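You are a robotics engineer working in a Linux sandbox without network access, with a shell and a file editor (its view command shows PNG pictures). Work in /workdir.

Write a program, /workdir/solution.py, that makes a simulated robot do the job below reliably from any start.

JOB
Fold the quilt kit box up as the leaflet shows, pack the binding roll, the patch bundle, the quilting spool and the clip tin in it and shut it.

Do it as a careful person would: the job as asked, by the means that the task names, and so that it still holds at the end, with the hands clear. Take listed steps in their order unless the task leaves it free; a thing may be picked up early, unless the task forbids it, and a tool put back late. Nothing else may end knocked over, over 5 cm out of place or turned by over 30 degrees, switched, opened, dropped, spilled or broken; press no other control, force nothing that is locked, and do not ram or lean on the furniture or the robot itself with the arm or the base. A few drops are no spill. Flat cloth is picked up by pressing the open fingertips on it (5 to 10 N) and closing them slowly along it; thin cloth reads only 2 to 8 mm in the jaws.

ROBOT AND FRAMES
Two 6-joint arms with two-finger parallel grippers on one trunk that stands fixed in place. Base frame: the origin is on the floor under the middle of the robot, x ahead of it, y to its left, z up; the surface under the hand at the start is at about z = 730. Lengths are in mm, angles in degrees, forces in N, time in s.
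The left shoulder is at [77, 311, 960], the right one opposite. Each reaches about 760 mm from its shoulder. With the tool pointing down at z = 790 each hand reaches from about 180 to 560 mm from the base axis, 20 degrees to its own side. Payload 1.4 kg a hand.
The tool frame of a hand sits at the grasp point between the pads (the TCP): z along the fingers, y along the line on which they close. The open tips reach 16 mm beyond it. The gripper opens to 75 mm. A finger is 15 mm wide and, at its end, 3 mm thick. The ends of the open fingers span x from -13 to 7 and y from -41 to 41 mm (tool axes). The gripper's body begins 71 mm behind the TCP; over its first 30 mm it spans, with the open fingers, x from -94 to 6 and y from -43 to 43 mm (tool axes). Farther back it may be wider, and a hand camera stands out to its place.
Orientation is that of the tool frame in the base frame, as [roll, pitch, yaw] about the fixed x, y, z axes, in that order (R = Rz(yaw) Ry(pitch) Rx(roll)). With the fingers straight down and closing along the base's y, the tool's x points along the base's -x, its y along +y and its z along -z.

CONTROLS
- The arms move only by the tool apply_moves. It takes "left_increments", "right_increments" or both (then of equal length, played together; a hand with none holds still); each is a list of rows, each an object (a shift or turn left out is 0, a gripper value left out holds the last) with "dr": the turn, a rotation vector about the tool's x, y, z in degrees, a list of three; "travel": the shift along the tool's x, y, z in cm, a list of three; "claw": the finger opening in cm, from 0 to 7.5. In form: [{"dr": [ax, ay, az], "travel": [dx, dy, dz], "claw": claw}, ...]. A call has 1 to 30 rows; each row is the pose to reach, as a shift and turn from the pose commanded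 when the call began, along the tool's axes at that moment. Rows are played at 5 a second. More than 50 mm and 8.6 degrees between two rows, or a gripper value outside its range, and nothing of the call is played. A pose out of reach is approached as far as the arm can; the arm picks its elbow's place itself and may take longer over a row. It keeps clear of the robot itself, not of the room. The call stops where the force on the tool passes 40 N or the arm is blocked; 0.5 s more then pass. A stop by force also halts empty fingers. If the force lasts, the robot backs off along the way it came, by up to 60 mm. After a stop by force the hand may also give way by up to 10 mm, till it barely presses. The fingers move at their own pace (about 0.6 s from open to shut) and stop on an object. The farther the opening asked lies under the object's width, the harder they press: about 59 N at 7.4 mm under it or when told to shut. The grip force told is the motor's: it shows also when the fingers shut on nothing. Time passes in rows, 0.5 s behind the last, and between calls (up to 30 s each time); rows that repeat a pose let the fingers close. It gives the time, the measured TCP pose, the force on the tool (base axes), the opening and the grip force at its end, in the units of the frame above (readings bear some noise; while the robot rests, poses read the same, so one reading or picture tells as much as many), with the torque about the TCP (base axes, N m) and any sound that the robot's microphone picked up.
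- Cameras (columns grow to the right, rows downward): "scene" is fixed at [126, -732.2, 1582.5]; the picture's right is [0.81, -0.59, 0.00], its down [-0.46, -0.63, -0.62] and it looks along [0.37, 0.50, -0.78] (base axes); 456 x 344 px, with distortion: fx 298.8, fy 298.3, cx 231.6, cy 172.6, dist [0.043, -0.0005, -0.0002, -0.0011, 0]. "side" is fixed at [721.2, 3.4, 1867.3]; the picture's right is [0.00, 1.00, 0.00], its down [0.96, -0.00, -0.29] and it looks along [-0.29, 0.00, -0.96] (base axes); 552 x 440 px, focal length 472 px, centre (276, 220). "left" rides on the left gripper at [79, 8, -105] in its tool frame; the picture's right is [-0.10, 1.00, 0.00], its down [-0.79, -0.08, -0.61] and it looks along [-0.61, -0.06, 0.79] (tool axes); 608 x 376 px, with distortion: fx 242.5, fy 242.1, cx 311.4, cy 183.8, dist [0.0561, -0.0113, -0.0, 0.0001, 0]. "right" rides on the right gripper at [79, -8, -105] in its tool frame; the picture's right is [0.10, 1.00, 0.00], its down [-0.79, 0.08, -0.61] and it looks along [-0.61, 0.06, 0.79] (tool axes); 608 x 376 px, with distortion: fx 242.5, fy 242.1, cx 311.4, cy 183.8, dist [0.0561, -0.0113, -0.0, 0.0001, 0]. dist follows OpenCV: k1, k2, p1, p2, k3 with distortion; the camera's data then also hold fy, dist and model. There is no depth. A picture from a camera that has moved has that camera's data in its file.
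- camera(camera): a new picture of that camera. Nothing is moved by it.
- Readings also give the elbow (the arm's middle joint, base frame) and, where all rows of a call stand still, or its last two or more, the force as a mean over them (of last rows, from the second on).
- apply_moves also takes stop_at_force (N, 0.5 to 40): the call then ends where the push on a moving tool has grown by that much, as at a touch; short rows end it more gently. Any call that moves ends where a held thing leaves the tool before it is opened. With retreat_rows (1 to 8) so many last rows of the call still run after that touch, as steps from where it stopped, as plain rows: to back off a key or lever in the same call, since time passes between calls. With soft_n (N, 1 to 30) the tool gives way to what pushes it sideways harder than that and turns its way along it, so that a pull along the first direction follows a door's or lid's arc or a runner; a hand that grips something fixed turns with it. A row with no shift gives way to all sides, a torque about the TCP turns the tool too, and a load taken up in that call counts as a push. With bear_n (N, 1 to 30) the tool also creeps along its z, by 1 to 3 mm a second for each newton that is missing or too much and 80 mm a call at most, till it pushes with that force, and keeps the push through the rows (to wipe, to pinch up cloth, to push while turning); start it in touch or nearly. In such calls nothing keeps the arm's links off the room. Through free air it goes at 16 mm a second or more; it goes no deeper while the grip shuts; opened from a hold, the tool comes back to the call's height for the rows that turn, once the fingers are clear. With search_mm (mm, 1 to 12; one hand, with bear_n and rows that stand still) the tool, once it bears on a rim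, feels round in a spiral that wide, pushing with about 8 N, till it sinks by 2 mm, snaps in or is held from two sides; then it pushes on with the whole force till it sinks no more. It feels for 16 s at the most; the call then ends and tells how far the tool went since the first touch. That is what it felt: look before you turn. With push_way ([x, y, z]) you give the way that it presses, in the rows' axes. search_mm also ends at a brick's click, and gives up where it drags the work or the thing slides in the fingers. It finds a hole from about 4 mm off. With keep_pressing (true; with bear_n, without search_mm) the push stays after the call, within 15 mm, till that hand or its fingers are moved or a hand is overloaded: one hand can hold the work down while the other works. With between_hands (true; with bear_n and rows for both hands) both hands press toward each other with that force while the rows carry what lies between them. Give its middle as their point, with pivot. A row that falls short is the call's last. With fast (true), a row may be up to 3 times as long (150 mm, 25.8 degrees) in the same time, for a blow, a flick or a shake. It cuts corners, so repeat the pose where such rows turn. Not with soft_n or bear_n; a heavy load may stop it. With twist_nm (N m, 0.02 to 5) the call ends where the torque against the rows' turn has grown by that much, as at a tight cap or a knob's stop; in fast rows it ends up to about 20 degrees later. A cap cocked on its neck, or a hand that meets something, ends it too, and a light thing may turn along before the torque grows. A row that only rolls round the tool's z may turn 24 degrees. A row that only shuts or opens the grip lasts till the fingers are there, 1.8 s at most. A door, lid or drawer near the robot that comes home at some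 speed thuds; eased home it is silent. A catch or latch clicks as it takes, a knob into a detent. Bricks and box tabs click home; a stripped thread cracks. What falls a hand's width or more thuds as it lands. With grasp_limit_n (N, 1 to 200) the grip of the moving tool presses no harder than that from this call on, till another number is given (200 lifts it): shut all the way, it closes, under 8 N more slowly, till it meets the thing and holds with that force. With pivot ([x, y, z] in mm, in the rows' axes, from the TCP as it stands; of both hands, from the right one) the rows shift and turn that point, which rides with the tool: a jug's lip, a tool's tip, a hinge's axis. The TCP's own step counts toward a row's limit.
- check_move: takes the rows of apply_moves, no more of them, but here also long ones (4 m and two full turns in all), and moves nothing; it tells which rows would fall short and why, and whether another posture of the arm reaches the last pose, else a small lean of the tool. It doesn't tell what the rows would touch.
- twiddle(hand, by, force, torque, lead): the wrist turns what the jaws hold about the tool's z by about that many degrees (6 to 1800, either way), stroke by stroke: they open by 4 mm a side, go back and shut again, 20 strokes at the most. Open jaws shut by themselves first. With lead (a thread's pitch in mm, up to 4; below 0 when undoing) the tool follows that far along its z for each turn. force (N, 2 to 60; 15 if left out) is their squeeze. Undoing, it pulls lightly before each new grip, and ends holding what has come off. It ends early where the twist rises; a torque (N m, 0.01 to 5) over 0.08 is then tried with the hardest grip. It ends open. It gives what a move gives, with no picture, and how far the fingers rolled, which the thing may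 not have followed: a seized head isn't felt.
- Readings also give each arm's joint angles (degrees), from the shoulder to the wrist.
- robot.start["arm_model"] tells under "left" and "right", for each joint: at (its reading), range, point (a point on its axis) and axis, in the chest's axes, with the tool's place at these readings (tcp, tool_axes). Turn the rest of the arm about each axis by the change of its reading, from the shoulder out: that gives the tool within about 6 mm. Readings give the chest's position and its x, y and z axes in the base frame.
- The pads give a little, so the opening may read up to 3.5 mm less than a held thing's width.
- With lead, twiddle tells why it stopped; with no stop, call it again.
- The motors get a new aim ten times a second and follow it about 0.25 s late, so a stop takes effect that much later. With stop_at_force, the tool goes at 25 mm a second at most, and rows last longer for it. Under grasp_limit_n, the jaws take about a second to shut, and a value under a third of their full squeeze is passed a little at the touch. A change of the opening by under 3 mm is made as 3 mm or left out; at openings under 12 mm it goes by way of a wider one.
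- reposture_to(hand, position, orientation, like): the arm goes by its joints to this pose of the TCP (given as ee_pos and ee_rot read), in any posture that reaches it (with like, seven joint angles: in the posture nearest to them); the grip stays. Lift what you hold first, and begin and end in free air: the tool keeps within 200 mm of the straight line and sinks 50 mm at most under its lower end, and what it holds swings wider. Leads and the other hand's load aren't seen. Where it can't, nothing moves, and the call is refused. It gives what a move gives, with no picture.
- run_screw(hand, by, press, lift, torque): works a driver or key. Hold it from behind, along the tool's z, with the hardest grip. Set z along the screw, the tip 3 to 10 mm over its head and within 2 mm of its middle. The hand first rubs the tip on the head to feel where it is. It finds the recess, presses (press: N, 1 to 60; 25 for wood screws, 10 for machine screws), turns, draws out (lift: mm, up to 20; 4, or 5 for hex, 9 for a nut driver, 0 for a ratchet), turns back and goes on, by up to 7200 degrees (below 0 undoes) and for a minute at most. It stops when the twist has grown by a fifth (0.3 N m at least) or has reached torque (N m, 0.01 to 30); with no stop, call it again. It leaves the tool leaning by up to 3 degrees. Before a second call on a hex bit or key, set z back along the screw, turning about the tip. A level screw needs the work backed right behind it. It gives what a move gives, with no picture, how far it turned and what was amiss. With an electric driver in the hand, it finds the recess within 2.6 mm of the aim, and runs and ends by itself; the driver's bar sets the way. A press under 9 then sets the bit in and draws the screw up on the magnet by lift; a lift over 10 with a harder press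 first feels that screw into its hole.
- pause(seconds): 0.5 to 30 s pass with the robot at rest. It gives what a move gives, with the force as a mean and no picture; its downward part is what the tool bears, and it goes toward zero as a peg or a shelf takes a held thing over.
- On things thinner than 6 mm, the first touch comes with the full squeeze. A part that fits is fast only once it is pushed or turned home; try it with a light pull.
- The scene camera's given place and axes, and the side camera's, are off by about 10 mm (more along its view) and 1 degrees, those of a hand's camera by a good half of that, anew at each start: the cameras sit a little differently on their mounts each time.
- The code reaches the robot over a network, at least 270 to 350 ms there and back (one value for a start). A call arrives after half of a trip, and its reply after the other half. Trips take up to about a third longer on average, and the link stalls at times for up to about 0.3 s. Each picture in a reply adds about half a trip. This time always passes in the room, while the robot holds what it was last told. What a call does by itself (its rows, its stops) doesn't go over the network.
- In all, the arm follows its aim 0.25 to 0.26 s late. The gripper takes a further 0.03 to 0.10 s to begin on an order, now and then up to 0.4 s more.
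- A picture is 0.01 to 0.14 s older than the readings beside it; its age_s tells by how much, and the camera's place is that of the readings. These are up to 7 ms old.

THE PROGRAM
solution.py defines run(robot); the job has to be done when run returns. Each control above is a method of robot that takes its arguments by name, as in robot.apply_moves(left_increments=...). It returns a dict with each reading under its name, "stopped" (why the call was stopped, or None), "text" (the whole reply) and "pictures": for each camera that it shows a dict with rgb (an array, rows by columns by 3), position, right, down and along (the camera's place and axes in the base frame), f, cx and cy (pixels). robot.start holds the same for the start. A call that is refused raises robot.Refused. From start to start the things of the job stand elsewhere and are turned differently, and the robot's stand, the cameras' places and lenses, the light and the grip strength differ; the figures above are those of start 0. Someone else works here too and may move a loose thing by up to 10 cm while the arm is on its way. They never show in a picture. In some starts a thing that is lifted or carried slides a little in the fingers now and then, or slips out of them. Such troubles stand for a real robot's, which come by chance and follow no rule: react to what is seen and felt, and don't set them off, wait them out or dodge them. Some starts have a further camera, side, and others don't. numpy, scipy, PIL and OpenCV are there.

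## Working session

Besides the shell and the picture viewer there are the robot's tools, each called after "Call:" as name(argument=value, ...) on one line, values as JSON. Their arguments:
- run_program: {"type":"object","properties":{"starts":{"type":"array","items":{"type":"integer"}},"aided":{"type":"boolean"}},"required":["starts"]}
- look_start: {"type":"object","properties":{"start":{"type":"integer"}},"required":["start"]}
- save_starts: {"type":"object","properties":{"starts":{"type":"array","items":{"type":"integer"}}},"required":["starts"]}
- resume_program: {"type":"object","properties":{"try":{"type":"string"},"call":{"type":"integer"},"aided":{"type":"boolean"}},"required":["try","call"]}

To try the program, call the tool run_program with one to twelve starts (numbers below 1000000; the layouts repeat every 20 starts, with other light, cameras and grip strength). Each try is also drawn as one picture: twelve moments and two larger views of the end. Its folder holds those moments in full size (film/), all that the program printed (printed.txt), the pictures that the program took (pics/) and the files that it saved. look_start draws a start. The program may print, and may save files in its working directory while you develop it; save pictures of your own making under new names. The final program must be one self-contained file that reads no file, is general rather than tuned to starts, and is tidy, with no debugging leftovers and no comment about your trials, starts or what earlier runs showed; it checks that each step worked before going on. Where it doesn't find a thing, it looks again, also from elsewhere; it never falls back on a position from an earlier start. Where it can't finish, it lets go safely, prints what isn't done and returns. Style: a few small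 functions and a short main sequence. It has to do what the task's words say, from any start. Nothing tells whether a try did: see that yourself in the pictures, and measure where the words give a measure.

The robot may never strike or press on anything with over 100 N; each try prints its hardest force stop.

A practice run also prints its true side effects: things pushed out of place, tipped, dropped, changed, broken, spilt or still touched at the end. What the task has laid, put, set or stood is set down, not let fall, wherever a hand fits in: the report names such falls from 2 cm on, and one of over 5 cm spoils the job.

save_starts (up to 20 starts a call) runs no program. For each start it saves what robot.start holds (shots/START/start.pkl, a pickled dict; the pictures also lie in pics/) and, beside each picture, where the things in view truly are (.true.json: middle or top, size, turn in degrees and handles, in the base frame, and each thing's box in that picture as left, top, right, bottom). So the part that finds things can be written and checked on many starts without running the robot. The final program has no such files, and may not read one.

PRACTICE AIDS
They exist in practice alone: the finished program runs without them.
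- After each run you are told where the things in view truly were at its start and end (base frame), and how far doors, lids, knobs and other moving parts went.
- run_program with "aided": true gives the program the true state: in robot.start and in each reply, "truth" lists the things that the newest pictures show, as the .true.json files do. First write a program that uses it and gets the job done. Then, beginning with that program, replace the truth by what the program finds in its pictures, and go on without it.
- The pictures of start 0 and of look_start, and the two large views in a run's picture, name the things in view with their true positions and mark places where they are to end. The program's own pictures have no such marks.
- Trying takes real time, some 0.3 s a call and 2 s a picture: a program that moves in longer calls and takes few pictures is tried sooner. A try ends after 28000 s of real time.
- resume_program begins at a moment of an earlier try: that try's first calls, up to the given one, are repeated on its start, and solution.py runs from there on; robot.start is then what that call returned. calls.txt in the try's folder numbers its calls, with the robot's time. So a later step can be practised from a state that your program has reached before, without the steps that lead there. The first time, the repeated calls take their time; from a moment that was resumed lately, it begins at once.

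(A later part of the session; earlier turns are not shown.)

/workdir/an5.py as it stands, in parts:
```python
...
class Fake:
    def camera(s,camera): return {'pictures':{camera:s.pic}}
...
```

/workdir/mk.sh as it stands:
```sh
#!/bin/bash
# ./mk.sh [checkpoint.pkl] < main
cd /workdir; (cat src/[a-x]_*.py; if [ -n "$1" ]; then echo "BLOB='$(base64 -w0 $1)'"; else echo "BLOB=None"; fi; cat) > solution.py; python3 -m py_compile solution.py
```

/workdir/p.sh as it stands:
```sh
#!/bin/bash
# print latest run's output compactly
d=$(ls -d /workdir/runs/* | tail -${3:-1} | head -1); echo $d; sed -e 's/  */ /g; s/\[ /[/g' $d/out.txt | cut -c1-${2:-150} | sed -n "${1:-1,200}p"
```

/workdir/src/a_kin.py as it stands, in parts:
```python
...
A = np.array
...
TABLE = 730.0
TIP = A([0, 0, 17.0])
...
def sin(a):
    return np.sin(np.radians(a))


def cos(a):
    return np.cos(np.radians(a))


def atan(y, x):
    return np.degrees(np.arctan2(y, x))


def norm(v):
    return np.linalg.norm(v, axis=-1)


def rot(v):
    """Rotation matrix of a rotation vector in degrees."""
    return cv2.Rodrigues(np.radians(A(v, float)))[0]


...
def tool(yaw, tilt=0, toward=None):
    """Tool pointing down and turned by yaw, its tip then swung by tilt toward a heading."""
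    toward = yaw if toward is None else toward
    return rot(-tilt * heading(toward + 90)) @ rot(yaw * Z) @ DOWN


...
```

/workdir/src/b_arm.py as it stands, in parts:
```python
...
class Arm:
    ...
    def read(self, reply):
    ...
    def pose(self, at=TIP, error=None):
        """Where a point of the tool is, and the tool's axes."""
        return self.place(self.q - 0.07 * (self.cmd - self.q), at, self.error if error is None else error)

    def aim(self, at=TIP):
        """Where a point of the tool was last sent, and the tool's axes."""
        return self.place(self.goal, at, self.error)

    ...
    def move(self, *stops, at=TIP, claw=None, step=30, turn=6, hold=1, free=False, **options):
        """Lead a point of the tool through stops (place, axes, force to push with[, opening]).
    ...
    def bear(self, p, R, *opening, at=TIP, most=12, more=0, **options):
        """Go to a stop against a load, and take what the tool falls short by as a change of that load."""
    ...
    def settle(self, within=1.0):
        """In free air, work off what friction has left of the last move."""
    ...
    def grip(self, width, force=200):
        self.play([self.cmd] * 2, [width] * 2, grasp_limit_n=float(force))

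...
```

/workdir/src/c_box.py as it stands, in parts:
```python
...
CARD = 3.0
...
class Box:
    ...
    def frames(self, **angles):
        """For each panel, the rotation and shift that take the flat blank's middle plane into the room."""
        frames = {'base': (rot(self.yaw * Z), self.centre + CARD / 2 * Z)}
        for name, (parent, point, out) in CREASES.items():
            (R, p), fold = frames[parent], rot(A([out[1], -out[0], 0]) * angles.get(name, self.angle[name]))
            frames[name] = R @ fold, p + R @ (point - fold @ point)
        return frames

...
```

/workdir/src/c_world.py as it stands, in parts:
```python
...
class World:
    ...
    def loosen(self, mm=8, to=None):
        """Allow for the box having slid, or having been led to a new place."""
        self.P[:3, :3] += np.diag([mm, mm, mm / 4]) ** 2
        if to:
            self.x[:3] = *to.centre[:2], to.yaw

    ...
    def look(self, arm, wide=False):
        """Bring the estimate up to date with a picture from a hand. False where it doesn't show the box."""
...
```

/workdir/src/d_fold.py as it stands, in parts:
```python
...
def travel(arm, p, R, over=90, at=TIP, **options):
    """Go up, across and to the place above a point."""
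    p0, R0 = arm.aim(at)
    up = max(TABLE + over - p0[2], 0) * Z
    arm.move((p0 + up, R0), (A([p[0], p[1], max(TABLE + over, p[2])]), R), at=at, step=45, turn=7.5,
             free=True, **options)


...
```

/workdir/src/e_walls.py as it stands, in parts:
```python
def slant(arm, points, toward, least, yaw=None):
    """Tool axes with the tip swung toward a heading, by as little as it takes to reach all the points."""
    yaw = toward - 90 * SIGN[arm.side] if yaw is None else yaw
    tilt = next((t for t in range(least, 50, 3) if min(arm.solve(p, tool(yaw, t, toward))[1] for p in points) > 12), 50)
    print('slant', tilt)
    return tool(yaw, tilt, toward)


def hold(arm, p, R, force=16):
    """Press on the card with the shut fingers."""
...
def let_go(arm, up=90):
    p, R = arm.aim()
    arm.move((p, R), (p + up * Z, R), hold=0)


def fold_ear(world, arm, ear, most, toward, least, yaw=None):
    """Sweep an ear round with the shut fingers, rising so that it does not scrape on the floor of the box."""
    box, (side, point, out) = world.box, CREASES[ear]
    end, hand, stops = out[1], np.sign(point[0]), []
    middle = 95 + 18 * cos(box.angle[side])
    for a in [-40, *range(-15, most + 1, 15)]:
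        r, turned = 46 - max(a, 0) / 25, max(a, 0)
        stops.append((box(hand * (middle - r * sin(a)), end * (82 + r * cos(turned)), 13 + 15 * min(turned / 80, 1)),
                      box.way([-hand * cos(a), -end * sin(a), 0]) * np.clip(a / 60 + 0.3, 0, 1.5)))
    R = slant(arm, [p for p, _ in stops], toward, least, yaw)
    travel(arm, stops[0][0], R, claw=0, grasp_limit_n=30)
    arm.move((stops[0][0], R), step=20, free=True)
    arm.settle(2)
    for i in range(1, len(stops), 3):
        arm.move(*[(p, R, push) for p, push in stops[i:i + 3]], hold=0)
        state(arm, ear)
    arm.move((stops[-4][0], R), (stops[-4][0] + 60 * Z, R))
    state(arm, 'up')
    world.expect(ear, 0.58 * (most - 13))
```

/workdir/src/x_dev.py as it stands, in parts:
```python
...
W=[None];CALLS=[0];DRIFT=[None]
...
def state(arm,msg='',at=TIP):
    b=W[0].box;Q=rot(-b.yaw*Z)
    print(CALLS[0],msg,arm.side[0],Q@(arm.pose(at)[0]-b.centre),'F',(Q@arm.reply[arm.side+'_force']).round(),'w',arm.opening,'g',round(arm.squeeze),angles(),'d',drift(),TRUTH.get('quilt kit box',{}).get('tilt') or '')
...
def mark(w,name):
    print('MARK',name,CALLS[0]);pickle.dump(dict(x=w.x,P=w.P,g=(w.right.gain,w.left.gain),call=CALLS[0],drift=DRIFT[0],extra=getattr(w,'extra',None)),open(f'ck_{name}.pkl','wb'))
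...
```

Call:
run_program(starts=[16], aided=true)

```text
start 16: the program ran to its end; ended at 338 s after 173 calls; force stops 0; side effects: none; picture: runs/042_start16/film.png
truly, at the start (base frame, mm): quilt kit box middle [431.0, -170.0, 731.0], turned 176.0 degrees; binding roll middle [299.0, 189.0, 753.0], turned -90.0 degrees; quilt kit box inside top [431.0, -172.0, 733.0], turned 176.0 degrees; patch bundle middle [423.0, 125.0, 749.0], turned -86.0 degrees; quilting spool middle [326.0, 117.0, 755.0], turned -90.0 degrees; clip tin middle [401.0, 195.0, 747.0], turned -93.0 degrees; quilt kit box right front ear middle [321.0, -52.0, 731.0], turned to -0.0 degrees (shut 90.0, open 0.0); quilt kit box right side middle [313.0, -161.0, 731.0], turned to 0.0 degrees (shut 90.0, open 0.0); parts board middle [361.0, 157.0, 734.0], turned -90.0 degrees; quilt kit box front wall middle [439.0, -61.0, 731.0], turned to -0.0 degrees (shut 90.0, open 0.0); quilt kit box right back ear middle [305.0, -270.0, 731.0], turned to 0.0 degrees (shut 90.0, open 0.0); quilt kit box wall top middle [441.0, -33.0, 731.0], turned to -0.0 degrees (shut 90.0, open 0.0); quilt kit box inner wall middle [444.0, -5.0, 731.0], turned to -0.0 degrees (shut 90.0, open 0.0); quilt kit box back wall middle [423.0, -279.0, 731.0], turned to -0.0 degrees (shut 90.0, open 0.0); quilt kit box right lid wing middle [307.0, -378.0, 731.0], turned to 0.0 degrees (shut 90.0, open 0.0); quilt kit box left front ear middle [558.0, -69.0, 731.0], turned to -0.0 degrees (shut 90.0, open 0.0)
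truly, at the end (base frame, mm): quilt kit box middle [386.0, -218.0, 732.0], turned -180.0 degrees; binding roll middle [299.0, 189.0, 753.0], turned -90.0 degrees; quilt kit box inside top [386.0, -220.0, 733.0], turned -180.0 degrees; patch bundle middle [423.0, 125.0, 749.0], turned -86.0 degrees; quilting spool middle [326.0, 117.0, 755.0], turned -90.0 degrees; clip tin middle [401.0, 195.0, 747.0], turned -93.0 degrees; quilt kit box right back ear middle [308.0, -301.0, 766.0], turned to 86.4 degrees (shut 90.0, open 0.0); quilt kit box right side middle [282.0, -218.0, 754.0], turned to 65.3 degrees (shut 90.0, open 0.0); quilt kit box inner wall middle [385.0, -54.0, 742.0], turned to 24.5 degrees (shut 90.0, open 0.0); quilt kit box back wall middle [387.0, -327.0, 732.0], turned to -0.0 degrees (shut 90.0, open 0.0); quilt kit box wall top middle [386.0, -80.0, 732.0], turned to -0.2 degrees (shut 90.0, open 0.0); quilt kit box front wall middle [386.0, -109.0, 732.0], turned to 0.1 degrees (shut 90.0, open 0.0); quilt kit box left back ear middle [466.0, -304.0, 766.0], turned to 78.4 degrees (shut 90.0, open 0.0); quilt kit box right front ear middle [281.0, -108.0, 754.0], turned to -1.1 degrees (shut 90.0, open 0.0); quilt kit box left front ear middle [490.0, -107.0, 754.0], turned to -0.9 degrees (shut 90.0, open 0.0); quilt kit box right lid wing middle [279.0, -435.0, 732.0], turned to 0.1 degrees (shut 90.0, open 0.0)
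truly, parts that move: quilt kit box right front ear turns from 90 (shut) to 0 (open) degrees: -0 at the start, -2.7 to -0 on the way, -1.1 at the end; quilt kit box right side turns from 90 (shut) to 0 (open) degrees: 0 at the start, 0 to 135.8 on the way, 65.3 at the end; quilt kit box front wall turns from 90 (shut) to 0 (open) degrees: -0 at the start, -0.1 to 0.1 on the way, 0.1 at the end; quilt kit box right back ear turns from 90 (shut) to 0 (open) degrees: 0 at the start, -2.7 to 167.8 on the way, 86.4 at the end; quilt kit box wall top turns from 90 (shut) to 0 (open) degrees: -0 at the start, -0.2 to 9.9 on the way, -0.2 at the end; quilt kit box inner wall turns from 90 (shut) to 0 (open) degrees: -0 at the start, -0 to 56.1 on the way, 24.5 at the end; quilt kit box back wall turns from 90 (shut) to 0 (open) degrees: -0 at the start, -0 to 0.3 on the way, -0 at the end; quilt kit box right lid wing turns from 90 (shut) to 0 (open) degrees: 0 at the start, 0 to 0.1 on the way, 0.1 at the end
```

```bash
cd /workdir && ./p.sh 7,90 170 | grep -v "pinch\|^.. roll"
```

```text
/workdir/runs/042_start16
15 look r 69 0 [424.4 -168.6 -4.4] moved [1.1 -2. -0.1] d [-1.1 2. 0.1] 
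26 look r 68 0 [422.5 -167.6 -4. ] moved [-2. 1. 0.4] d [-0.1 1. -0.3] 
35 look r 63 0 [421.3 -167.6 -3.9] moved [-1.1 -0. 0.1] d [0. 1.1 -0.4] 
44 look r 56 0 [418.7 -167.8 -3.5] moved [-2.6 -0.2 0.4] d [-0.4 1.2 -0.2] 
! 48 right ['stopped in row 4 (right hand): the held thing left the tool; the commanded pose is now the measured one']
52 look r 55 0 [420.9 -169.5 -3.5] moved [2.2 -1.7 -0.1] d [-0.5 1.9 -0.3] 
57 clamp 35 r [-84.9 -21.7 34.9] F [-6. -2. 2.] w 2.0 g 59 side-=87 d [9.5 1.9 -0.2] 1
58 dragged r [-87.3 -21.6 4.1] F [4. 4. -2.] w 2.0 g 59 d [5.3 1.4 -0.3] 2
59 bend 48 r [-83.8 -18.9 0.8] F [-5. 0. 7.] w 2.0 g 59 side-=135 d [10.3 3.4 -0.8] 
60 push r [-71.8 -19.2 15.7] F [-7. 1. 16.] w 12.5 g 2 front ear-=-3 back ear-=-3 d [10.3 3.4 -0.8] 
61 done r [-81. -17.6 81.1] F [0. -2. -3.] w 26.5 g 0 side-=75 front ear-=-1 back ear-=-1 d [13.3 1.4 0.3] 
MARK near 61
63 look r 63 0 [388.7 -218.2 0.3] moved [13.7 1.8 0.3] d [-0.4 -0.4 0. ] side-=71(75)
75 look r 46 0 [386.8 -218.7 0.3] moved [-2. -0.5 0.1] d [-1.4 0.2 -0. ] side-=72(75)
87 look r 40 0 [386.7 -218.1 0.3] moved [-0. 0.6 -0.1] d [-1.4 0.6 0.1] 
98 look r 39 0 [389.4 -217.1 0.1] moved [2.7 1. -0.1] d [-1.1 0.6 0.1] 
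103 clamp 38 r [94.6 -21.3 29.3] F [10. 2. -0.] w 3.5 g 7 side+=87 d [-4.1 -0.4 -0.4] 
104 dragged r [93.5 -22.3 1.2] F [-1. -1. -1.] w 3.5 g 8 d [-4.1 -0.4 -0.4] 
105 bend 54 r [91.2 -23.9 0.9] F [1. 2. 10.] w 2.3 g 59 side+=141 front ear+=-6 back ear+=-7 d [-10.1 -2.4 -0.4] 
106 push r [72.4 -21.6 15.2] F [-0. -1. 16.] w 12.1 g 3 front ear+=-14 back ear+=-14 d [-10.1 -2.4 -0.4] 
107 done r [88.6 -17.2 72. ] F [-0. 0. -4.] w 26.1 g 0 side+=78 front ear+=-1 back ear+=-1 d [-12.1 5.6 -0.4] 
MARK far 107
109 look r 49 0 [378.3 -210.2 0.2] moved [-11.1 6.9 0.1] d [-1. -1.4 -0.6] 
118 roll 28 r [-21.9 138.1 4.3] F [3. 4. 15.] w 48.8 g 8 top=10 inner=22 d [-1. 0.6 -0.6] 
121 look r 49 0 [377.5 -211. 0.3] moved [-0.8 -0.8 0.1] d [-0.2 -0.6 -0.2] 
127 roll 28 r [-23.4 140.7 4.7] F [2. 5. 14.] w 45.6 g 9 top=6 inner=29 d [-0.2 0.4 -0.2] 
130 look r 49 0 [378.2 -212.9 0.4] moved [0.7 -2. 0.1] d [0.2 -0.6 -0.2] 
139 roll 48 r [-24.9 140.3 5.5] F [0. 3. 20.] w 44.1 g 9 top=5 inner=56 d [0.2 0.4 -0.2] 
142 look r 51 0 [378.2 -212.3 0.4] moved [-0. 0.6 0. ] d [0.2 -1.2 -0.2] 
MARK inner 142
145 look l 107 0 [382.3 -213.5 0.2] moved [4.1 -1.1 -0.2] d [-4. -0.1 -0. ] 
147 look l 72 0 [381.6 -212.8 0.1] moved [-0.7 0.6 -0.1] d [-3.3 -0.7 0.1] 
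149 look l 84 0 [383.5 -214.2 0.2] moved [1.9 -1.4 0.1] d [-5.2 0.7 -0.1] 
151 look l 114 0 [383.5 -214.3 0.4] moved [0. -0. 0.2] d [-5.2 0.7 -0.2] 
MARK left 151
slant 35
157 hold l [-1.7 35.7 5.6] F [-5. 6. 19.] w 0.0 g 11 top=-0 inner=24 d [-5.2 0.7 -0.2] 
slant 15
160 back ear+ r [85.6 -122.5 13.1] F [9. -2. -2.] w 0.0 g 45 side+=85 back ear+=30 d [-5.2 0.7 -0.2] 
161 back ear+ r [56.2 -101.1 21.1] F [7. -4. -4.] w 0.0 g 46 side+=80 back ear+=76 d [-5.2 0.7 -0.2] 
162 back ear+ r [57.7 -68.4 25.6] F [8. -3. -3.] w 0.0 g 46 side+=75 back ear+=116 d [-5.2 0.7 -0.2] 
163 back ear+ r [84.5 -46.2 31.2] F [-9. -0. 3.] w 0.0 g 45 side+=66 back ear+=153 d [-5.2 0.7 -0.2] 
164 up r [62.3 -71.2 91.7] F [-1. 1. -3.] w 0.0 g 46 back ear+=79 d [-5.2 0.7 -0.2] 
slant 15
167 back ear- r [-89.5 -127.5 16.2] F [-6. 2. 3.] w 0.0 g 45 side-=78 back ear-=21 d [-5.2 0.7 -0.2] 
168 back ear- r [-62.4 -104.9 24.1] F [-3. -1. -4.] w 0.0 g 45 back ear-=66 d [-5.2 0.7 -0.2] 
169 back ear- r [-61.8 -70.2 28.1] F [5. -3. -2.] w 0.0 g 45 side-=71 back ear-=121 d [-5.2 0.7 -0.2] 
170 back ear- r [-86.9 -46.2 27.1] F [4. -4. -3.] w 0.0 g 46 side-=65 back ear-=168 d [-5.2 0.7 -0.2] 
171 up r [-55.9 -72. 90. ] F [-0. 1. -2.] w 0.0 g 46 back ear-=87 d [-5.2 0.7 -0.2] 
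MARK back 173
```

```bash
cd /workdir
python3 - <<'EOF'
s=open('src/e_walls.py').read()
s+='''

def roll_front(world, arm):
    """Push the front wall up and the inner wall over it with the shut fingers."""
    box, x = world.box, -20
    R = slant(arm, [box(x, 45, 50)], -80, 35)
    face = 99 - atan(*(-box.way(-Y) @ R[:, 2] * -1, -R[2, 2]))
    print('face', face)

    def spot(front, top, inner):
        Q, p = box.frames(front=front, top=top, inner=inner)['inner']
        way = max(front + top + inner, face)
        return p + Q @ [x, 187.8, -CARD / 2] - 18 * box.way([0, cos(way), sin(way)])

    at = TIP + 2 * np.sign(R[:, 1] @ box.way(-Y)) * Y
    start = spot(0, 0, box.angle['inner'])
    start[2] = max(start[2], TABLE + 5)
    travel(arm, start + box.way(16 * Y), R, claw=0, grasp_limit_n=60)
    arm.move((start + box.way(16 * Y), R), at=at, step=20, free=True)
    arm.settle()
    state(arm, 'start', at)
    arm.move((start, R), at=at, step=6)
    for bend in ((3, 3, 33), (8, 4, 37), (16, 6, 42), (32, 8, 46), (52, 9, 50), (72, 9, 51), (86, 10, 55), (90, 20, 60),
                 (90, 35, 63), (90, 48, 65)):
        arm.bear(spot(*bend), R, at=at, hold=0, step=12)
        print('  want', bend, (spot(*bend) - box.centre).round(), 'push', arm.push, end=' ')
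        state(arm, '', at)
'''
s=s.replace("face = 99 - atan(*(-box.way(-Y) @ R[:, 2] * -1, -R[2, 2]))","face = 99 - atan(box.way(-Y) @ R[:, 2], -R[2, 2])")
open('src/e_walls.py','w').write(s)
EOF
./mk.sh runs/042_start16/ck_left.pkl <<'EOF'
def main(w):
    R,L=w.right,w.left
    b=w.box;p=b(0,40,3);hold(L,p,slant(L,[p],-70,35))
    fold_ear(w,R,'back ear+',120,90,15,-70)
    fold_ear(w,R,'back ear-',120,90,15,-60)
    let_go(L);L.move((b(0,160,120),L.aim()[1]))
    travel(R,b(-40,-30,130),tool(0,15,90));w.loosen();w.look(R);b=w.box
    hold(R,b(-10,-25,3),tool(0,12,90),20)
    fold_ear(w,L,'front ear+',120,-55,20)
    fold_ear(w,L,'front ear-',120,-90,20,45)
    mark(w,'ears')
    roll_front(w,L);mark(w,'rolled')
    w.robot.camera(camera='scene');w.robot.camera(camera='left')
EOF
```

```text
(no output)
```

Call:
resume_program(try="042_start16", call=151, aided=true)

```text
start 16: the program ran to its end; ended at 393 s after 60 calls; force stops 0; side effects: kit box is still touched; kit box inner is still touched; picture: runs/043_start16/film.png
truly, at the start (base frame, mm): quilt kit box middle [431.0, -170.0, 731.0], turned 176.0 degrees; binding roll middle [299.0, 189.0, 753.0], turned -90.0 degrees; quilt kit box inside top [431.0, -172.0, 733.0], turned 176.0 degrees; patch bundle middle [423.0, 125.0, 749.0], turned -86.0 degrees; quilting spool middle [326.0, 117.0, 755.0], turned -90.0 degrees; clip tin middle [401.0, 195.0, 747.0], turned -93.0 degrees; quilt kit box right front ear middle [321.0, -52.0, 731.0], turned to -0.0 degrees (shut 90.0, open 0.0); quilt kit box right side middle [313.0, -161.0, 731.0], turned to 0.0 degrees (shut 90.0, open 0.0); parts board middle [361.0, 157.0, 734.0], turned -90.0 degrees; quilt kit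 box front wall middle [439.0, -61.0, 731.0], turned to -0.0 degrees (shut 90.0, open 0.0); quilt kit box right back ear middle [305.0, -270.0, 731.0], turned to 0.0 degrees (shut 90.0, open 0.0); quilt kit box wall top middle [441.0, -33.0, 731.0], turned to -0.0 degrees (shut 90.0, open 0.0); quilt kit box inner wall middle [444.0, -5.0, 731.0], turned to -0.0 degrees (shut 90.0, open 0.0); quilt kit box back wall middle [423.0, -279.0, 731.0], turned to -0.0 degrees (shut 90.0, open 0.0); quilt kit box right lid wing middle [307.0, -378.0, 731.0], turned to 0.0 degrees (shut 90.0, open 0.0); quilt kit box left front ear middle [558.0, -69.0, 731.0], turned to -0.0 degrees (shut 90.0, open 0.0)
truly, at the end (base frame, mm): quilt kit box middle [386.0, -218.0, 731.0], turned -180.0 degrees; binding roll middle [299.0, 189.0, 753.0], turned -90.0 degrees; quilt kit box inside top [386.0, -220.0, 733.0], turned -180.0 degrees; patch bundle middle [423.0, 125.0, 749.0], turned -86.0 degrees; quilting spool middle [326.0, 117.0, 755.0], turned -90.0 degrees; clip tin middle [401.0, 195.0, 747.0], turned -93.0 degrees; quilt kit box inner wall middle [386.0, -167.0, 794.0], turned to 54.2 degrees (shut 90.0, open 0.0); quilt kit box wall top middle [386.0, -142.0, 784.0], turned to 13.3 degrees (shut 90.0, open 0.0); quilt kit box front wall middle [386.0, -137.0, 756.0], turned to 97.5 degrees (shut 90.0, open 0.0); quilt kit box right front ear middle [310.0, -150.0, 764.0], turned to 114.8 degrees (shut 90.0, open 0.0); quilt kit box back wall middle [387.0, -327.0, 731.0], turned to 0.0 degrees (shut 90.0, open 0.0); quilt kit box right back ear middle [310.0, -309.0, 763.0], turned to 69.6 degrees (shut 90.0, open 0.0); quilt kit box right side middle [285.0, -218.0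, 755.0], turned to 71.8 degrees (shut 90.0, open 0.0); quilt kit box left back ear middle [465.0, -310.0, 764.0], turned to 65.2 degrees (shut 90.0, open 0.0); quilt kit box left front ear middle [464.0, -151.0, 764.0], turned to 118.5 degrees (shut 90.0, open 0.0); quilt kit box left side middle [489.0, -217.0, 755.0], turned to 68.8 degrees (shut 90.0, open 0.0)
truly, parts that move: quilt kit box right front ear turns from 90 (shut) to 0 (open) degrees: -0 at the start, -2.7 to 131.8 on the way, 114.8 at the end; quilt kit box right side turns from 90 (shut) to 0 (open) degrees: 0 at the start, 0 to 135.8 on the way, 71.8 at the end; quilt kit box front wall turns from 90 (shut) to 0 (open) degrees: -0 at the start, -0.1 to 97.8 on the way, 97.5 at the end; quilt kit box right back ear turns from 90 (shut) to 0 (open) degrees: 0 at the start, -2.7 to 136.7 on the way, 69.6 at the end; quilt kit box wall top turns from 90 (shut) to 0 (open) degrees: -0 at the start, -0.2 to 13.3 on the way, 13.3 at the end; quilt kit box inner wall turns from 90 (shut) to 0 (open) degrees: -0 at the start, -0 to 56.1 on the way, 54.2 at the end; quilt kit box back wall turns from 90 (shut) to 0 (open) degrees: -0 at the start, -0 to 0.3 on the way, 0 at the end; quilt kit box right lid wing turns from 90 (shut) to 0 (open) degrees: 0 at the start, 0 to 0.1 on the way, 0.1 at the end
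```

```bash
cd /workdir && ./p.sh 1,90 190 | sed 's/ d \[.*//'
```

```text
/workdir/runs/043_start16
slant 35
158 hold l [0.2 40.1 5.4] F [-2. 5. 19.] w 0.0 g 11 inner=24 side-=74 side+=78
slant 15
161 back ear+ r [87. -123.3 13.3] F [10. -2. -4.] w 0.0 g 45 side+=86 back ear+=28
162 back ear+ r [57.2 -101.4 21.7] F [7. -4. -3.] w 0.0 g 45 side+=80 back ear+=76
163 back ear+ r [58.4 -69. 25.9] F [8. -3. -3.] w 0.0 g 46 side+=74 back ear+=116
164 back ear+ r [61.7 -58.2 25.5] F [-6. 0. 1.] w 0.0 g 46 back ear+=129
165 up r [60.8 -95.3 88.6] F [0. 1. -3.] w 0.0 g 45 side+=72 back ear+=65
slant 15
168 back ear- r [-90.2 -127.6 14.9] F [-4. 1. 2.] w 0.0 g 45 side-=79 back ear-=20
169 back ear- r [-63.7 -105.7 23.9] F [-2. -1. -3.] w 0.0 g 45 back ear-=64
170 back ear- r [-61.4 -69.3 28.1] F [5. -3. -3.] w 0.0 g 46 side-=71 back ear-=122
171 back ear- r [-66.9 -59.8 28.8] F [6. -3. -2.] w 0.0 g 46 side-=69 back ear-=137
172 up r [-55.6 -94.8 89. ] F [0. 1. -3.] w 0.0 g 45 back ear-=70
176 look r 79 0 [381.3 -218. 0.5] moved [-2.2 -3.7 0.1]
179 hold r [-9.2 -26.5 2.9] F [-0. -1. 21.] w 0.0 g 46
slant 23
183 front ear+ l [82.9 135.2 8.2] F [10. -5. -4.] w 0.0 g 11 front ear+=28
184 front ear+ l [54.3 105.7 17.9] F [1. 2. -5.] w 0.0 g 11 front ear+=69
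185 front ear+ l [62. 65.7 33.9] F [-11. 10. 1.] w 0.0 g 11 side+=64 front ear+=112
186 front ear+ l [69.7 57.3 35.4] F [-9. 12. 1.] w 0.0 g 11 front ear+=124
187 up l [63.9 91.9 97.2] F [0. -0. -3.] w 0.0 g 11 side+=62 front ear+=63
slant 20
190 front ear- l [-87. 125. 18.] F [-6. 5. 2.] w 0.0 g 11 side-=77 front ear-=26
191 front ear- l [-60.9 102.2 26.2] F [-6. 7. 2.] w 0.0 g 11 front ear-=67
192 front ear- l [-56.7 66.1 34.7] F [-6. 10. 2.] w 0.0 g 11 side-=72 front ear-=117
193 front ear- l [-65. 55.3 34.5] F [-8. 10. 2.] w 0.0 g 11 side-=69 front ear-=132
194 up l [-53.1 90.9 93. ] F [-1. 1. -3.] w 0.0 g 11 front ear-=68
MARK ears 194
slant 35
face 64.36960763010123
198 start l [-19.4 191.6 5.5] F [-2. -1. 3.] w 0.0 g 12
 want (3, 3, 33) [-22. 170. 17.] push [-0.5 -0.9 0.4] 200 l [-16.8 177.9 11.5] F [0. 2. -6.] w 0.0 g 11 front=2 top=2 inner=27
 want (8, 4, 37) [-21. 164. 28.] push [-0.9 -1.7 0.7] 201 l [-16.8 170.4 23.9] F [0. 3. -4.] w 0.0 g 11 front=5 top=5 inner=36
 want (16, 6, 42) [-21. 152. 43.] push [-1.3 -2.2 0.9] 202 l [-16.6 155.9 40.8] F [1. 4. -4.] w 0.0 g 11 front=12 top=9 inner=45
 want (32, 8, 46) [-21. 135. 61.] push [-1.7 -2.6 1.3] 203 l [-16.8 139.5 57.6] F [0. 4. -6.] w 0.0 g 11 front=26 top=11 inner=49
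 want (52, 9, 50) [-21. 109. 74.] push [-1.1 -2.6 -0. ] 204 l [-23.7 103.5 83.4] F [-5. 8. 2.] w 0.0 g 11 front=53 front ear-=72 front ear+=68
 want (72, 9, 51) [-21. 82. 78.] push [-0.6 -2.4 -1.1] 205 l [-22.7 76.2 87.6] F [-7. 9. 2.] w 0.0 g 11 front=74 inner=44 front ear-=83 front ear+=81
 want (86, 10, 55) [-21. 62. 73.] push [-0.1 -2.2 -2.2] 206 l [-22.8 55.3 83.6] F [-7. 8. 4.] w 0.0 g 11 front=88 front ear-=94 front ear+=97
 want (90, 20, 60) [-20. 54. 64.] push [0.4 -1.6 -3.5] 207 l [-22.5 43.6 78.3] F [-6. 8. 5.] w 0.0 g 11 front=96 front ear-=107 side+=64 front ear+=110
 want (90, 35, 63) [-20. 51. 54.] push [1. -1.6 -5.7] 208 l [-22. 40.5 74.1] F [-6. 8. 8.] w 0.0 g 11 inner=50 front ear-=111 side+=67 front ear+=114
 want (90, 48, 65) [-20. 52. 46.] push [1.7 -1.9 -8.6] 209 l [-20.5 38.7 71.6] F [-1. 3. 12.] w 0.0 g 11 front=98 top=13 inner=53 side-=72 front ear-=114 front ear+=118
MARK rolled 209
```

```bash
cd /workdir
./mk.sh runs/043_start16/ck_rolled.pkl <<'EOF'
def main(w):
    R,L=w.right,w.left;b=w.box
    def spot(x,f,t,i,s):
        Q,p=b.frames(front=f,top=t,inner=i)['inner'];return p+Q@[x,140.9+s,-CARD/2]
    def step(arm,p,T,*o,at=TIP,**k):
        arm.bear(p,T,*o,at=at,hold=0,step=12,most=16,**k);print('  want',(p-b.centre).round(),'push',arm.push,end=' ');state(arm,'',at(arm.opening) if callable(at) else at)
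    T=L.aim()[1];L.push=A([0,1.,-8])
    for bend in ((88,13,57),(85,20,60),(85,30,65),(85,38,68),(86,42,68)):
        step(L,spot(-20,*bend,36),T)
    w.robot.camera(camera='scene')
    lean=lambda t: rot(b.way(t*X))@tool(b.yaw)
    p=spot(20,86,42,68,30)
    R.move((R.aim()[0],R.aim()[1]),(b(20,-10,70),lean(40)),(p+b.way([0,-10,14]),lean(40)),free=True);R.settle(2);state(R,'over')
    R.move((p,lean(40)),(p,lean(40),-8*Z),step=5);state(R,'on')
    w.robot.camera(camera='scene')
    p0=L.aim()[0];L.move((p0,T),(p0+b.way([0,30,45]),T),(p0+b.way([0,150,110]),T));state(R,'left gone')
    mark(w,'handed')
    at=lambda o: TIP-o/2*Y
    for bend,t,o in (((88,42,66),25,0),((88,42,66),5,20),((88,42,66),0,46),((89,52,70),0,42),((90,62,73),0,33),((90,72,78),0,23),((90,82,84),0,15)):
        step(R,spot(20,*bend,30),lean(t),o,at=at,grasp_limit_n=60)
    R.grip(0,60);state(R,'shut');w.robot.camera(camera='scene')
    R.move((R.aim()[0],R.aim()[1]));R.grip(30);let_go(R);state(R,'end');w.robot.camera(camera='right')
EOF
```

```text
(no output)
```

Call:
resume_program(try="043_start16", call=209, aided=true)

```text
start 16: the program ran to its end; ended at 434 s after 26 calls; force stops 0; side effects: none; picture: runs/044_start16/film.png
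truly, at the start (base frame, mm): quilt kit box middle [431.0, -170.0, 731.0], turned 176.0 degrees; binding roll middle [299.0, 189.0, 753.0], turned -90.0 degrees; quilt kit box inside top [431.0, -172.0, 733.0], turned 176.0 degrees; patch bundle middle [423.0, 125.0, 749.0], turned -86.0 degrees; quilting spool middle [326.0, 117.0, 755.0], turned -90.0 degrees; clip tin middle [401.0, 195.0, 747.0], turned -93.0 degrees; quilt kit box right front ear middle [321.0, -52.0, 731.0], turned to -0.0 degrees (shut 90.0, open 0.0); quilt kit box right side middle [313.0, -161.0, 731.0], turned to 0.0 degrees (shut 90.0, open 0.0); parts board middle [361.0, 157.0, 734.0], turned -90.0 degrees; quilt kit box front wall middle [439.0, -61.0, 731.0], turned to -0.0 degrees (shut 90.0, open 0.0); quilt kit box right back ear middle [305.0, -270.0, 731.0], turned to 0.0 degrees (shut 90.0, open 0.0); quilt kit box wall top middle [441.0, -33.0, 731.0], turned to -0.0 degrees (shut 90.0, open 0.0); quilt kit box inner wall middle [444.0, -5.0, 731.0], turned to -0.0 degrees (shut 90.0, open 0.0); quilt kit box back wall middle [423.0, -279.0, 731.0], turned to -0.0 degrees (shut 90.0, open 0.0); quilt kit box right lid wing middle [307.0, -378.0, 731.0], turned to 0.0 degrees (shut 90.0, open 0.0); quilt kit box left front ear middle [558.0, -69.0, 731.0], turned to -0.0 degrees (shut 90.0, open 0.0)
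truly, at the end (base frame, mm): quilt kit box middle [387.0, -254.0, 732.0], turned 180.0 degrees; binding roll middle [299.0, 189.0, 753.0], turned -90.0 degrees; quilt kit box inside top [387.0, -256.0, 733.0], turned 180.0 degrees; patch bundle middle [423.0, 125.0, 749.0], turned -86.0 degrees; quilting spool middle [326.0, 117.0, 755.0], turned -90.0 degrees; clip tin middle [401.0, 195.0, 747.0], turned -93.0 degrees; quilt kit box inner wall middle [387.0, -143.0, 801.0], turned to 51.4 degrees (shut 90.0, open 0.0); quilt kit box wall top middle [387.0, -138.0, 775.0], turned to 1.5 degrees (shut 90.0, open 0.0); quilt kit box front wall middle [387.0, -155.0, 752.0], turned to 53.6 degrees (shut 90.0, open 0.0); quilt kit box left front ear middle [458.0, -168.0, 762.0], turned to 78.9 degrees (shut 90.0, open 0.0); quilt kit box right front ear middle [315.0, -167.0, 763.0], turned to 77.0 degrees (shut 90.0, open 0.0); quilt kit box left side middle [486.0, -254.0, 756.0], turned to 78.1 degrees (shut 90.0, open 0.0); quilt kit box right side middle [287.0, -254.0, 756.0], turned to 75.3 degrees (shut 90.0, open 0.0); quilt kit box left back ear middle [461.0, -347.0, 761.0], turned to 65.0 degrees (shut 90.0, open 0.0); parts board middle [361.0, 157.0, 734.0], turned -90.0 degrees; quilt kit box right back ear middle [312.0, -344.0, 762.0], turned to 69.3 degrees (shut 90.0, open 0.0)
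truly, parts that move: quilt kit box right front ear turns from 90 (shut) to 0 (open) degrees: -0 at the start, -1.1 to 131.8 on the way, 77 at the end; quilt kit box right side turns from 90 (shut) to 0 (open) degrees: 0 at the start, 0 to 83.5 on the way, 75.3 at the end; quilt kit box front wall turns from 90 (shut) to 0 (open) degrees: -0 at the start, -0 to 97.7 on the way, 53.6 at the end; quilt kit box right back ear turns from 90 (shut) to 0 (open) degrees: 0 at the start, -1.1 to 136.7 on the way, 69.3 at the end; quilt kit box wall top turns from 90 (shut) to 0 (open) degrees: -0 at the start, -0.2 to 13.3 on the way, 1.5 at the end; quilt kit box inner wall turns from 90 (shut) to 0 (open) degrees: -0 at the start, -0 to 89.8 on the way, 51.4 at the end; quilt kit box back wall turns from 90 (shut) to 0 (open) degrees: -0 at the start, -0 to -0 on the way, 0 at the end; quilt kit box right lid wing turns from 90 (shut) to 0 (open) degrees: 0 at the start, 0 to 0.1 on the way, 0.1 at the end
```

```bash
cd /workdir && ./p.sh 1,90 190 | sed 's/ d \[.*//'
```

```text
/workdir/runs/044_start16
 want [-20. 52. 73.] push [-0.1 1.1 -7.8] 212 l [-19.8 52. 72. ] F [6. -8. 3.] w 0.0 g 11 front=87 top=13 inner=60 side-=71 front ear-=99 back ear-=70 side+=69 front ear+=102 back ear+=65 d 
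 want [-20. 52. 69.] push [0. 1. -8.3] 213 l [-20.1 50.9 71.9] F [-0. -2. 10.] w 0.0 g 11
 want [-20. 50. 59.] push [0.1 2.1 -8.5] 214 l [-20.6 41.8 66.7] F [-6. 5. 11.] w 0.0 g 11 front=96 side-=74 front ear-=112 side+=72 front ear+=116
 want [-20. 49. 52.] push [0.6 2.1 -10.1] 215 l [-20.8 40.7 66.5] F [-0. -0. 14.] w 0.0 g 11
 want [-20. 48. 48.] push [1.1 1.7 -12.3] 216 l [-21. 40.1 65.9] F [-4. 3. 15.] w 0.0 g 11 inner=63 front ear-=114 front ear+=118
219 over r [20.7 45.6 62.9] F [6. 0. -1.] w 0.0 g 46 inner=67 side-=75 front ear-=116 side+=74
220 on r [20.6 50. 60.7] F [-1. -5. 15.] w 0.0 g 45 inner=69 front ear+=120
222 left gone r [20.6 50. 60.7] F [-1. -5. 15.] w 0.0 g 45 top=12 inner=74 side-=77 side+=77
MARK handed 222
 want [20. 53. 50.] push [0.4 1. -10.9] 223 r [20.2 52. 59.1] F [-2. -3. 8.] w 0.0 g 45
 want [20. 53. 50.] push [0.6 1.3 -13.4] 224 r [20.4 52.5 57.6] F [-6. -4. 14.] w 20.7 g 0 inner=77 side+=78 front ear+=118
 want [20. 53. 50.] push [0.7 1.5 -15.6] 225 r [20.1 50.5 56.9] F [-4. -5. 16.] w 45.6 g 0 side-=79
 want [20. 54. 42.] push [0.8 1.5 -15.9] 226 r [20.3 50.5 56.3] F [2. 1. 24.] w 41.7 g 0
 want [19. 56. 34.] push [0.9 1.8 -15.9] 227 r [19.1 49.2 55.6] F [2. 0. 27.] w 32.8 g 1 front=94 inner=78 side+=80
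 want [19. 62. 28.] push [1.1 2. -15.8] 228 r [18.5 53.3 55.6] F [1. -1. 30.] w 25.7 g 17 inner=82
 want [19. 69. 24.] push [1.1 2.3 -15.8] 229 r [19.8 57.1 55.5] F [-5. -3. 30.] w 22.6 g 43 top=10
230 shut r [20.2 73.1 56.3] F [-2. -1. 30.] w 15.6 g 59 inner=88 side-=83 side+=83
234 end r [27. 80.1 115.8] F [-0. 0. -2.] w 30.0 g 0 front=54 top=2 inner=51 side-=75 front ear-=77 side+=78 front ear+=79
```

```bash
cd /workdir
python3 - <<'EOF'
s=open('src/e_walls.py').read()
s=s.replace("13 + 15 * min(turned / 80, 1)),","np.interp(a, [0, 60, 75, 120], [13, 24, 24, 13])),")
s=s.replace("        r, turned = 46 - max(a, 0) / 25, max(a, 0)\n","        r = 46 - max(a, 0) / 25\n").replace("cos(turned)","cos(max(a, 0))")
i=s.index('def roll_front')
s=s[:i]+'''def straddle(arm, box):
    """Press one finger on the floor of the box, with the other just outside the far side."""
    p, R = box(43, -45, CARD), rot(box.way(20 * X)) @ tool(box.yaw + 90)
    at = lambda opening: TIP + opening / 2 * Y
    travel(arm, p, R, 80, at(75), claw=75, grasp_limit_n=200)
    R = rot(box.way(-3 * Y)) @ R
    arm.move((p + 7 * Z, R), at=at, step=25, free=True)
    arm.settle(2)
    arm.move((p, R), (p, R, -20 * Z), at=at, step=4)
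    state(arm, 'straddle', at(75))
    return lambda opening: arm.move((p, R, -20 * Z, opening), at=at)


def follow(arm, p, R, *opening, at=TIP, within=7, **options):
    """Push on toward a stop till the tool is near it."""
    for _ in range(3):
        arm.bear(p, R, *opening, at=at, hold=0, step=12, **options)
        point = at(arm.opening) if callable(at) else at
        print('  want', (p - W[0].box.centre).round(), 'push', arm.push, end=' ')
        state(arm, '', point)
        if norm(p - arm.pose(point)[0]) < within:
            return True
    return False


def wall_spot(box, x, bend, s):
    """A point on the outer face of the inner wall, with the front wall and its two upper creases so bent."""
    R, p = box.frames(**dict(zip(('front', 'top', 'inner'), bend)))['inner']
    return p + R @ [x, 140.9 + s, -CARD / 2]


def roll_front(world, arm, squeeze):
    """Push the front wall up and the inner wall over it with the shut fingers."""
    box, x = world.box, -20
    R = slant(arm, [box(x, 45, 50)], -80, 35)
    face = 99 - atan(box.way(-Y) @ R[:, 2], -R[2, 2])

    def spot(*bend):
        way = max(sum(bend), face)
        return wall_spot(box, x, bend, 46.9) - 19 * box.way([0, cos(way), sin(way)])

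    at = TIP + 2 * np.sign(R[:, 1] @ box.way(-Y)) * Y
    rest = box.angle['inner']
    start = spot(0, 0, rest)
    start[2] = max(start[2], TABLE + 7)
    travel(arm, start + box.way(16 * Y), R, claw=0, grasp_limit_n=60)
    arm.move((start + box.way(16 * Y), R), at=at, step=20, free=True)
    arm.settle()
    state(arm, 'start', at)
    arm.move((start, R), at=at, step=6)
    for front, top, more in ((3, 3, 7), (8, 4, 12), (16, 7, 19), (32, 10, 24), (52, 9, 24), (74, 9, 20)):
        follow(arm, spot(front, top, rest + more), R, at=at, within=12)
    squeeze(54)
    state(world.right, 'squeezed', TIP + 27 * Y)
    for bend in ((90, 12, 55), (90, 22, 63), (90, 35, 68), (90, 45, 70)):
        follow(arm, spot(*bend), R, at=at, most=18)
'''
open('src/e_walls.py','w').write(s)
EOF
./mk.sh runs/042_start16/ck_left.pkl <<'EOF'
def main(w):
    R,L=w.right,w.left
    b=w.box;p=b(0,40,3);hold(L,p,slant(L,[p],-70,35))
    fold_ear(w,R,'back ear+',120,90,15,-70)
    fold_ear(w,R,'back ear-',120,90,15,-60)
    let_go(L);L.move((b(0,160,120),L.aim()[1]))
    travel(R,b(0,-30,130),tool(30,15,90));w.loosen();w.look(R);b=w.box
    sq=straddle(R,b)
    fold_ear(w,L,'front ear+',120,-55,20)
    fold_ear(w,L,'front ear-',120,-90,20,45)
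    mark(w,'ears')
    roll_front(w,L,sq);mark(w,'rolled')
    w.robot.camera(camera='scene');w.robot.camera(camera='left')
EOF
```

```text
(no output)
```

Call:
resume_program(try="042_start16", call=151, aided=true)

```text
start 16: the program ran to its end; ended at 413 s after 75 calls; force stops 0; side effects: kit box is still touched; kit box inner is still touched; kit box left side is still touched; picture: runs/045_start16/film.png
truly, at the start (base frame, mm): quilt kit box middle [431.0, -170.0, 731.0], turned 176.0 degrees; binding roll middle [299.0, 189.0, 753.0], turned -90.0 degrees; quilt kit box inside top [431.0, -172.0, 733.0], turned 176.0 degrees; patch bundle middle [423.0, 125.0, 749.0], turned -86.0 degrees; quilting spool middle [326.0, 117.0, 755.0], turned -90.0 degrees; clip tin middle [401.0, 195.0, 747.0], turned -93.0 degrees; quilt kit box right front ear middle [321.0, -52.0, 731.0], turned to -0.0 degrees (shut 90.0, open 0.0); quilt kit box right side middle [313.0, -161.0, 731.0], turned to 0.0 degrees (shut 90.0, open 0.0); parts board middle [361.0, 157.0, 734.0], turned -90.0 degrees; quilt kit box front wall middle [439.0, -61.0, 731.0], turned to -0.0 degrees (shut 90.0, open 0.0); quilt kit box right back ear middle [305.0, -270.0, 731.0], turned to 0.0 degrees (shut 90.0, open 0.0); quilt kit box wall top middle [441.0, -33.0, 731.0], turned to -0.0 degrees (shut 90.0, open 0.0); quilt kit box inner wall middle [444.0, -5.0, 731.0], turned to -0.0 degrees (shut 90.0, open 0.0); quilt kit box back wall middle [423.0, -279.0, 731.0], turned to -0.0 degrees (shut 90.0, open 0.0); quilt kit box right lid wing middle [307.0, -378.0, 731.0], turned to 0.0 degrees (shut 90.0, open 0.0); quilt kit box left front ear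 middle [558.0, -69.0, 731.0], turned to -0.0 degrees (shut 90.0, open 0.0)
truly, at the end (base frame, mm): quilt kit box middle [385.0, -218.0, 731.0], turned -179.0 degrees; binding roll middle [299.0, 189.0, 753.0], turned -90.0 degrees; quilt kit box inside top [385.0, -220.0, 733.0], turned -179.0 degrees; patch bundle middle [423.0, 125.0, 749.0], turned -86.0 degrees; quilting spool middle [326.0, 117.0, 755.0], turned -90.0 degrees; clip tin middle [401.0, 195.0, 747.0], turned -93.0 degrees; quilt kit box inner wall middle [385.0, -160.0, 789.0], turned to 75.2 degrees (shut 90.0, open 0.0); quilt kit box wall top middle [385.0, -135.0, 785.0], turned to 11.7 degrees (shut 90.0, open 0.0); quilt kit box left back ear middle [454.0, -309.0, 757.0], turned to 67.0 degrees (shut 90.0, open 0.0); quilt kit box left side middle [479.0, -217.0, 757.0], turned to 89.0 degrees (shut 90.0, open 0.0); quilt kit box front wall middle [385.0, -134.0, 757.0], turned to 90.6 degrees (shut 90.0, open 0.0); quilt kit box right front ear middle [309.0, -152.0, 763.0], turned to 118.4 degrees (shut 90.0, open 0.0); quilt kit box back wall middle [386.0, -327.0, 732.0], turned to 0.0 degrees (shut 90.0, open 0.0); quilt kit box left front ear middle [449.0, -137.0, 757.0], turned to 90.2 degrees (shut 90.0, open 0.0); quilt kit box right side middle [285.0, -219.0, 756.0], turned to 73.7 degrees (shut 90.0, open 0.0); quilt kit box right back ear middle [312.0, -307.0, 763.0], turned to 75.1 degrees (shut 90.0, open 0.0)
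truly, parts that move: quilt kit box right front ear turns from 90 (shut) to 0 (open) degrees: -0 at the start, -1.1 to 131.9 on the way, 118.4 at the end; quilt kit box right side turns from 90 (shut) to 0 (open) degrees: 0 at the start, 0 to 79.5 on the way, 73.7 at the end; quilt kit box front wall turns from 90 (shut) to 0 (open) degrees: -0 at the start, -0 to 90.6 on the way, 90.6 at the end; quilt kit box right back ear turns from 90 (shut) to 0 (open) degrees: 0 at the start, -1.1 to 147.9 on the way, 75.1 at the end; quilt kit box wall top turns from 90 (shut) to 0 (open) degrees: -0 at the start, -0.2 to 12.8 on the way, 11.7 at the end; quilt kit box inner wall turns from 90 (shut) to 0 (open) degrees: -0 at the start, -0 to 75.2 on the way, 75.2 at the end; quilt kit box back wall turns from 90 (shut) to 0 (open) degrees: -0 at the start, -0 to -0 on the way, 0 at the end; quilt kit box right lid wing turns from 90 (shut) to 0 (open) degrees: 0 at the start, 0 to 0.1 on the way, 0.1 at the end
```

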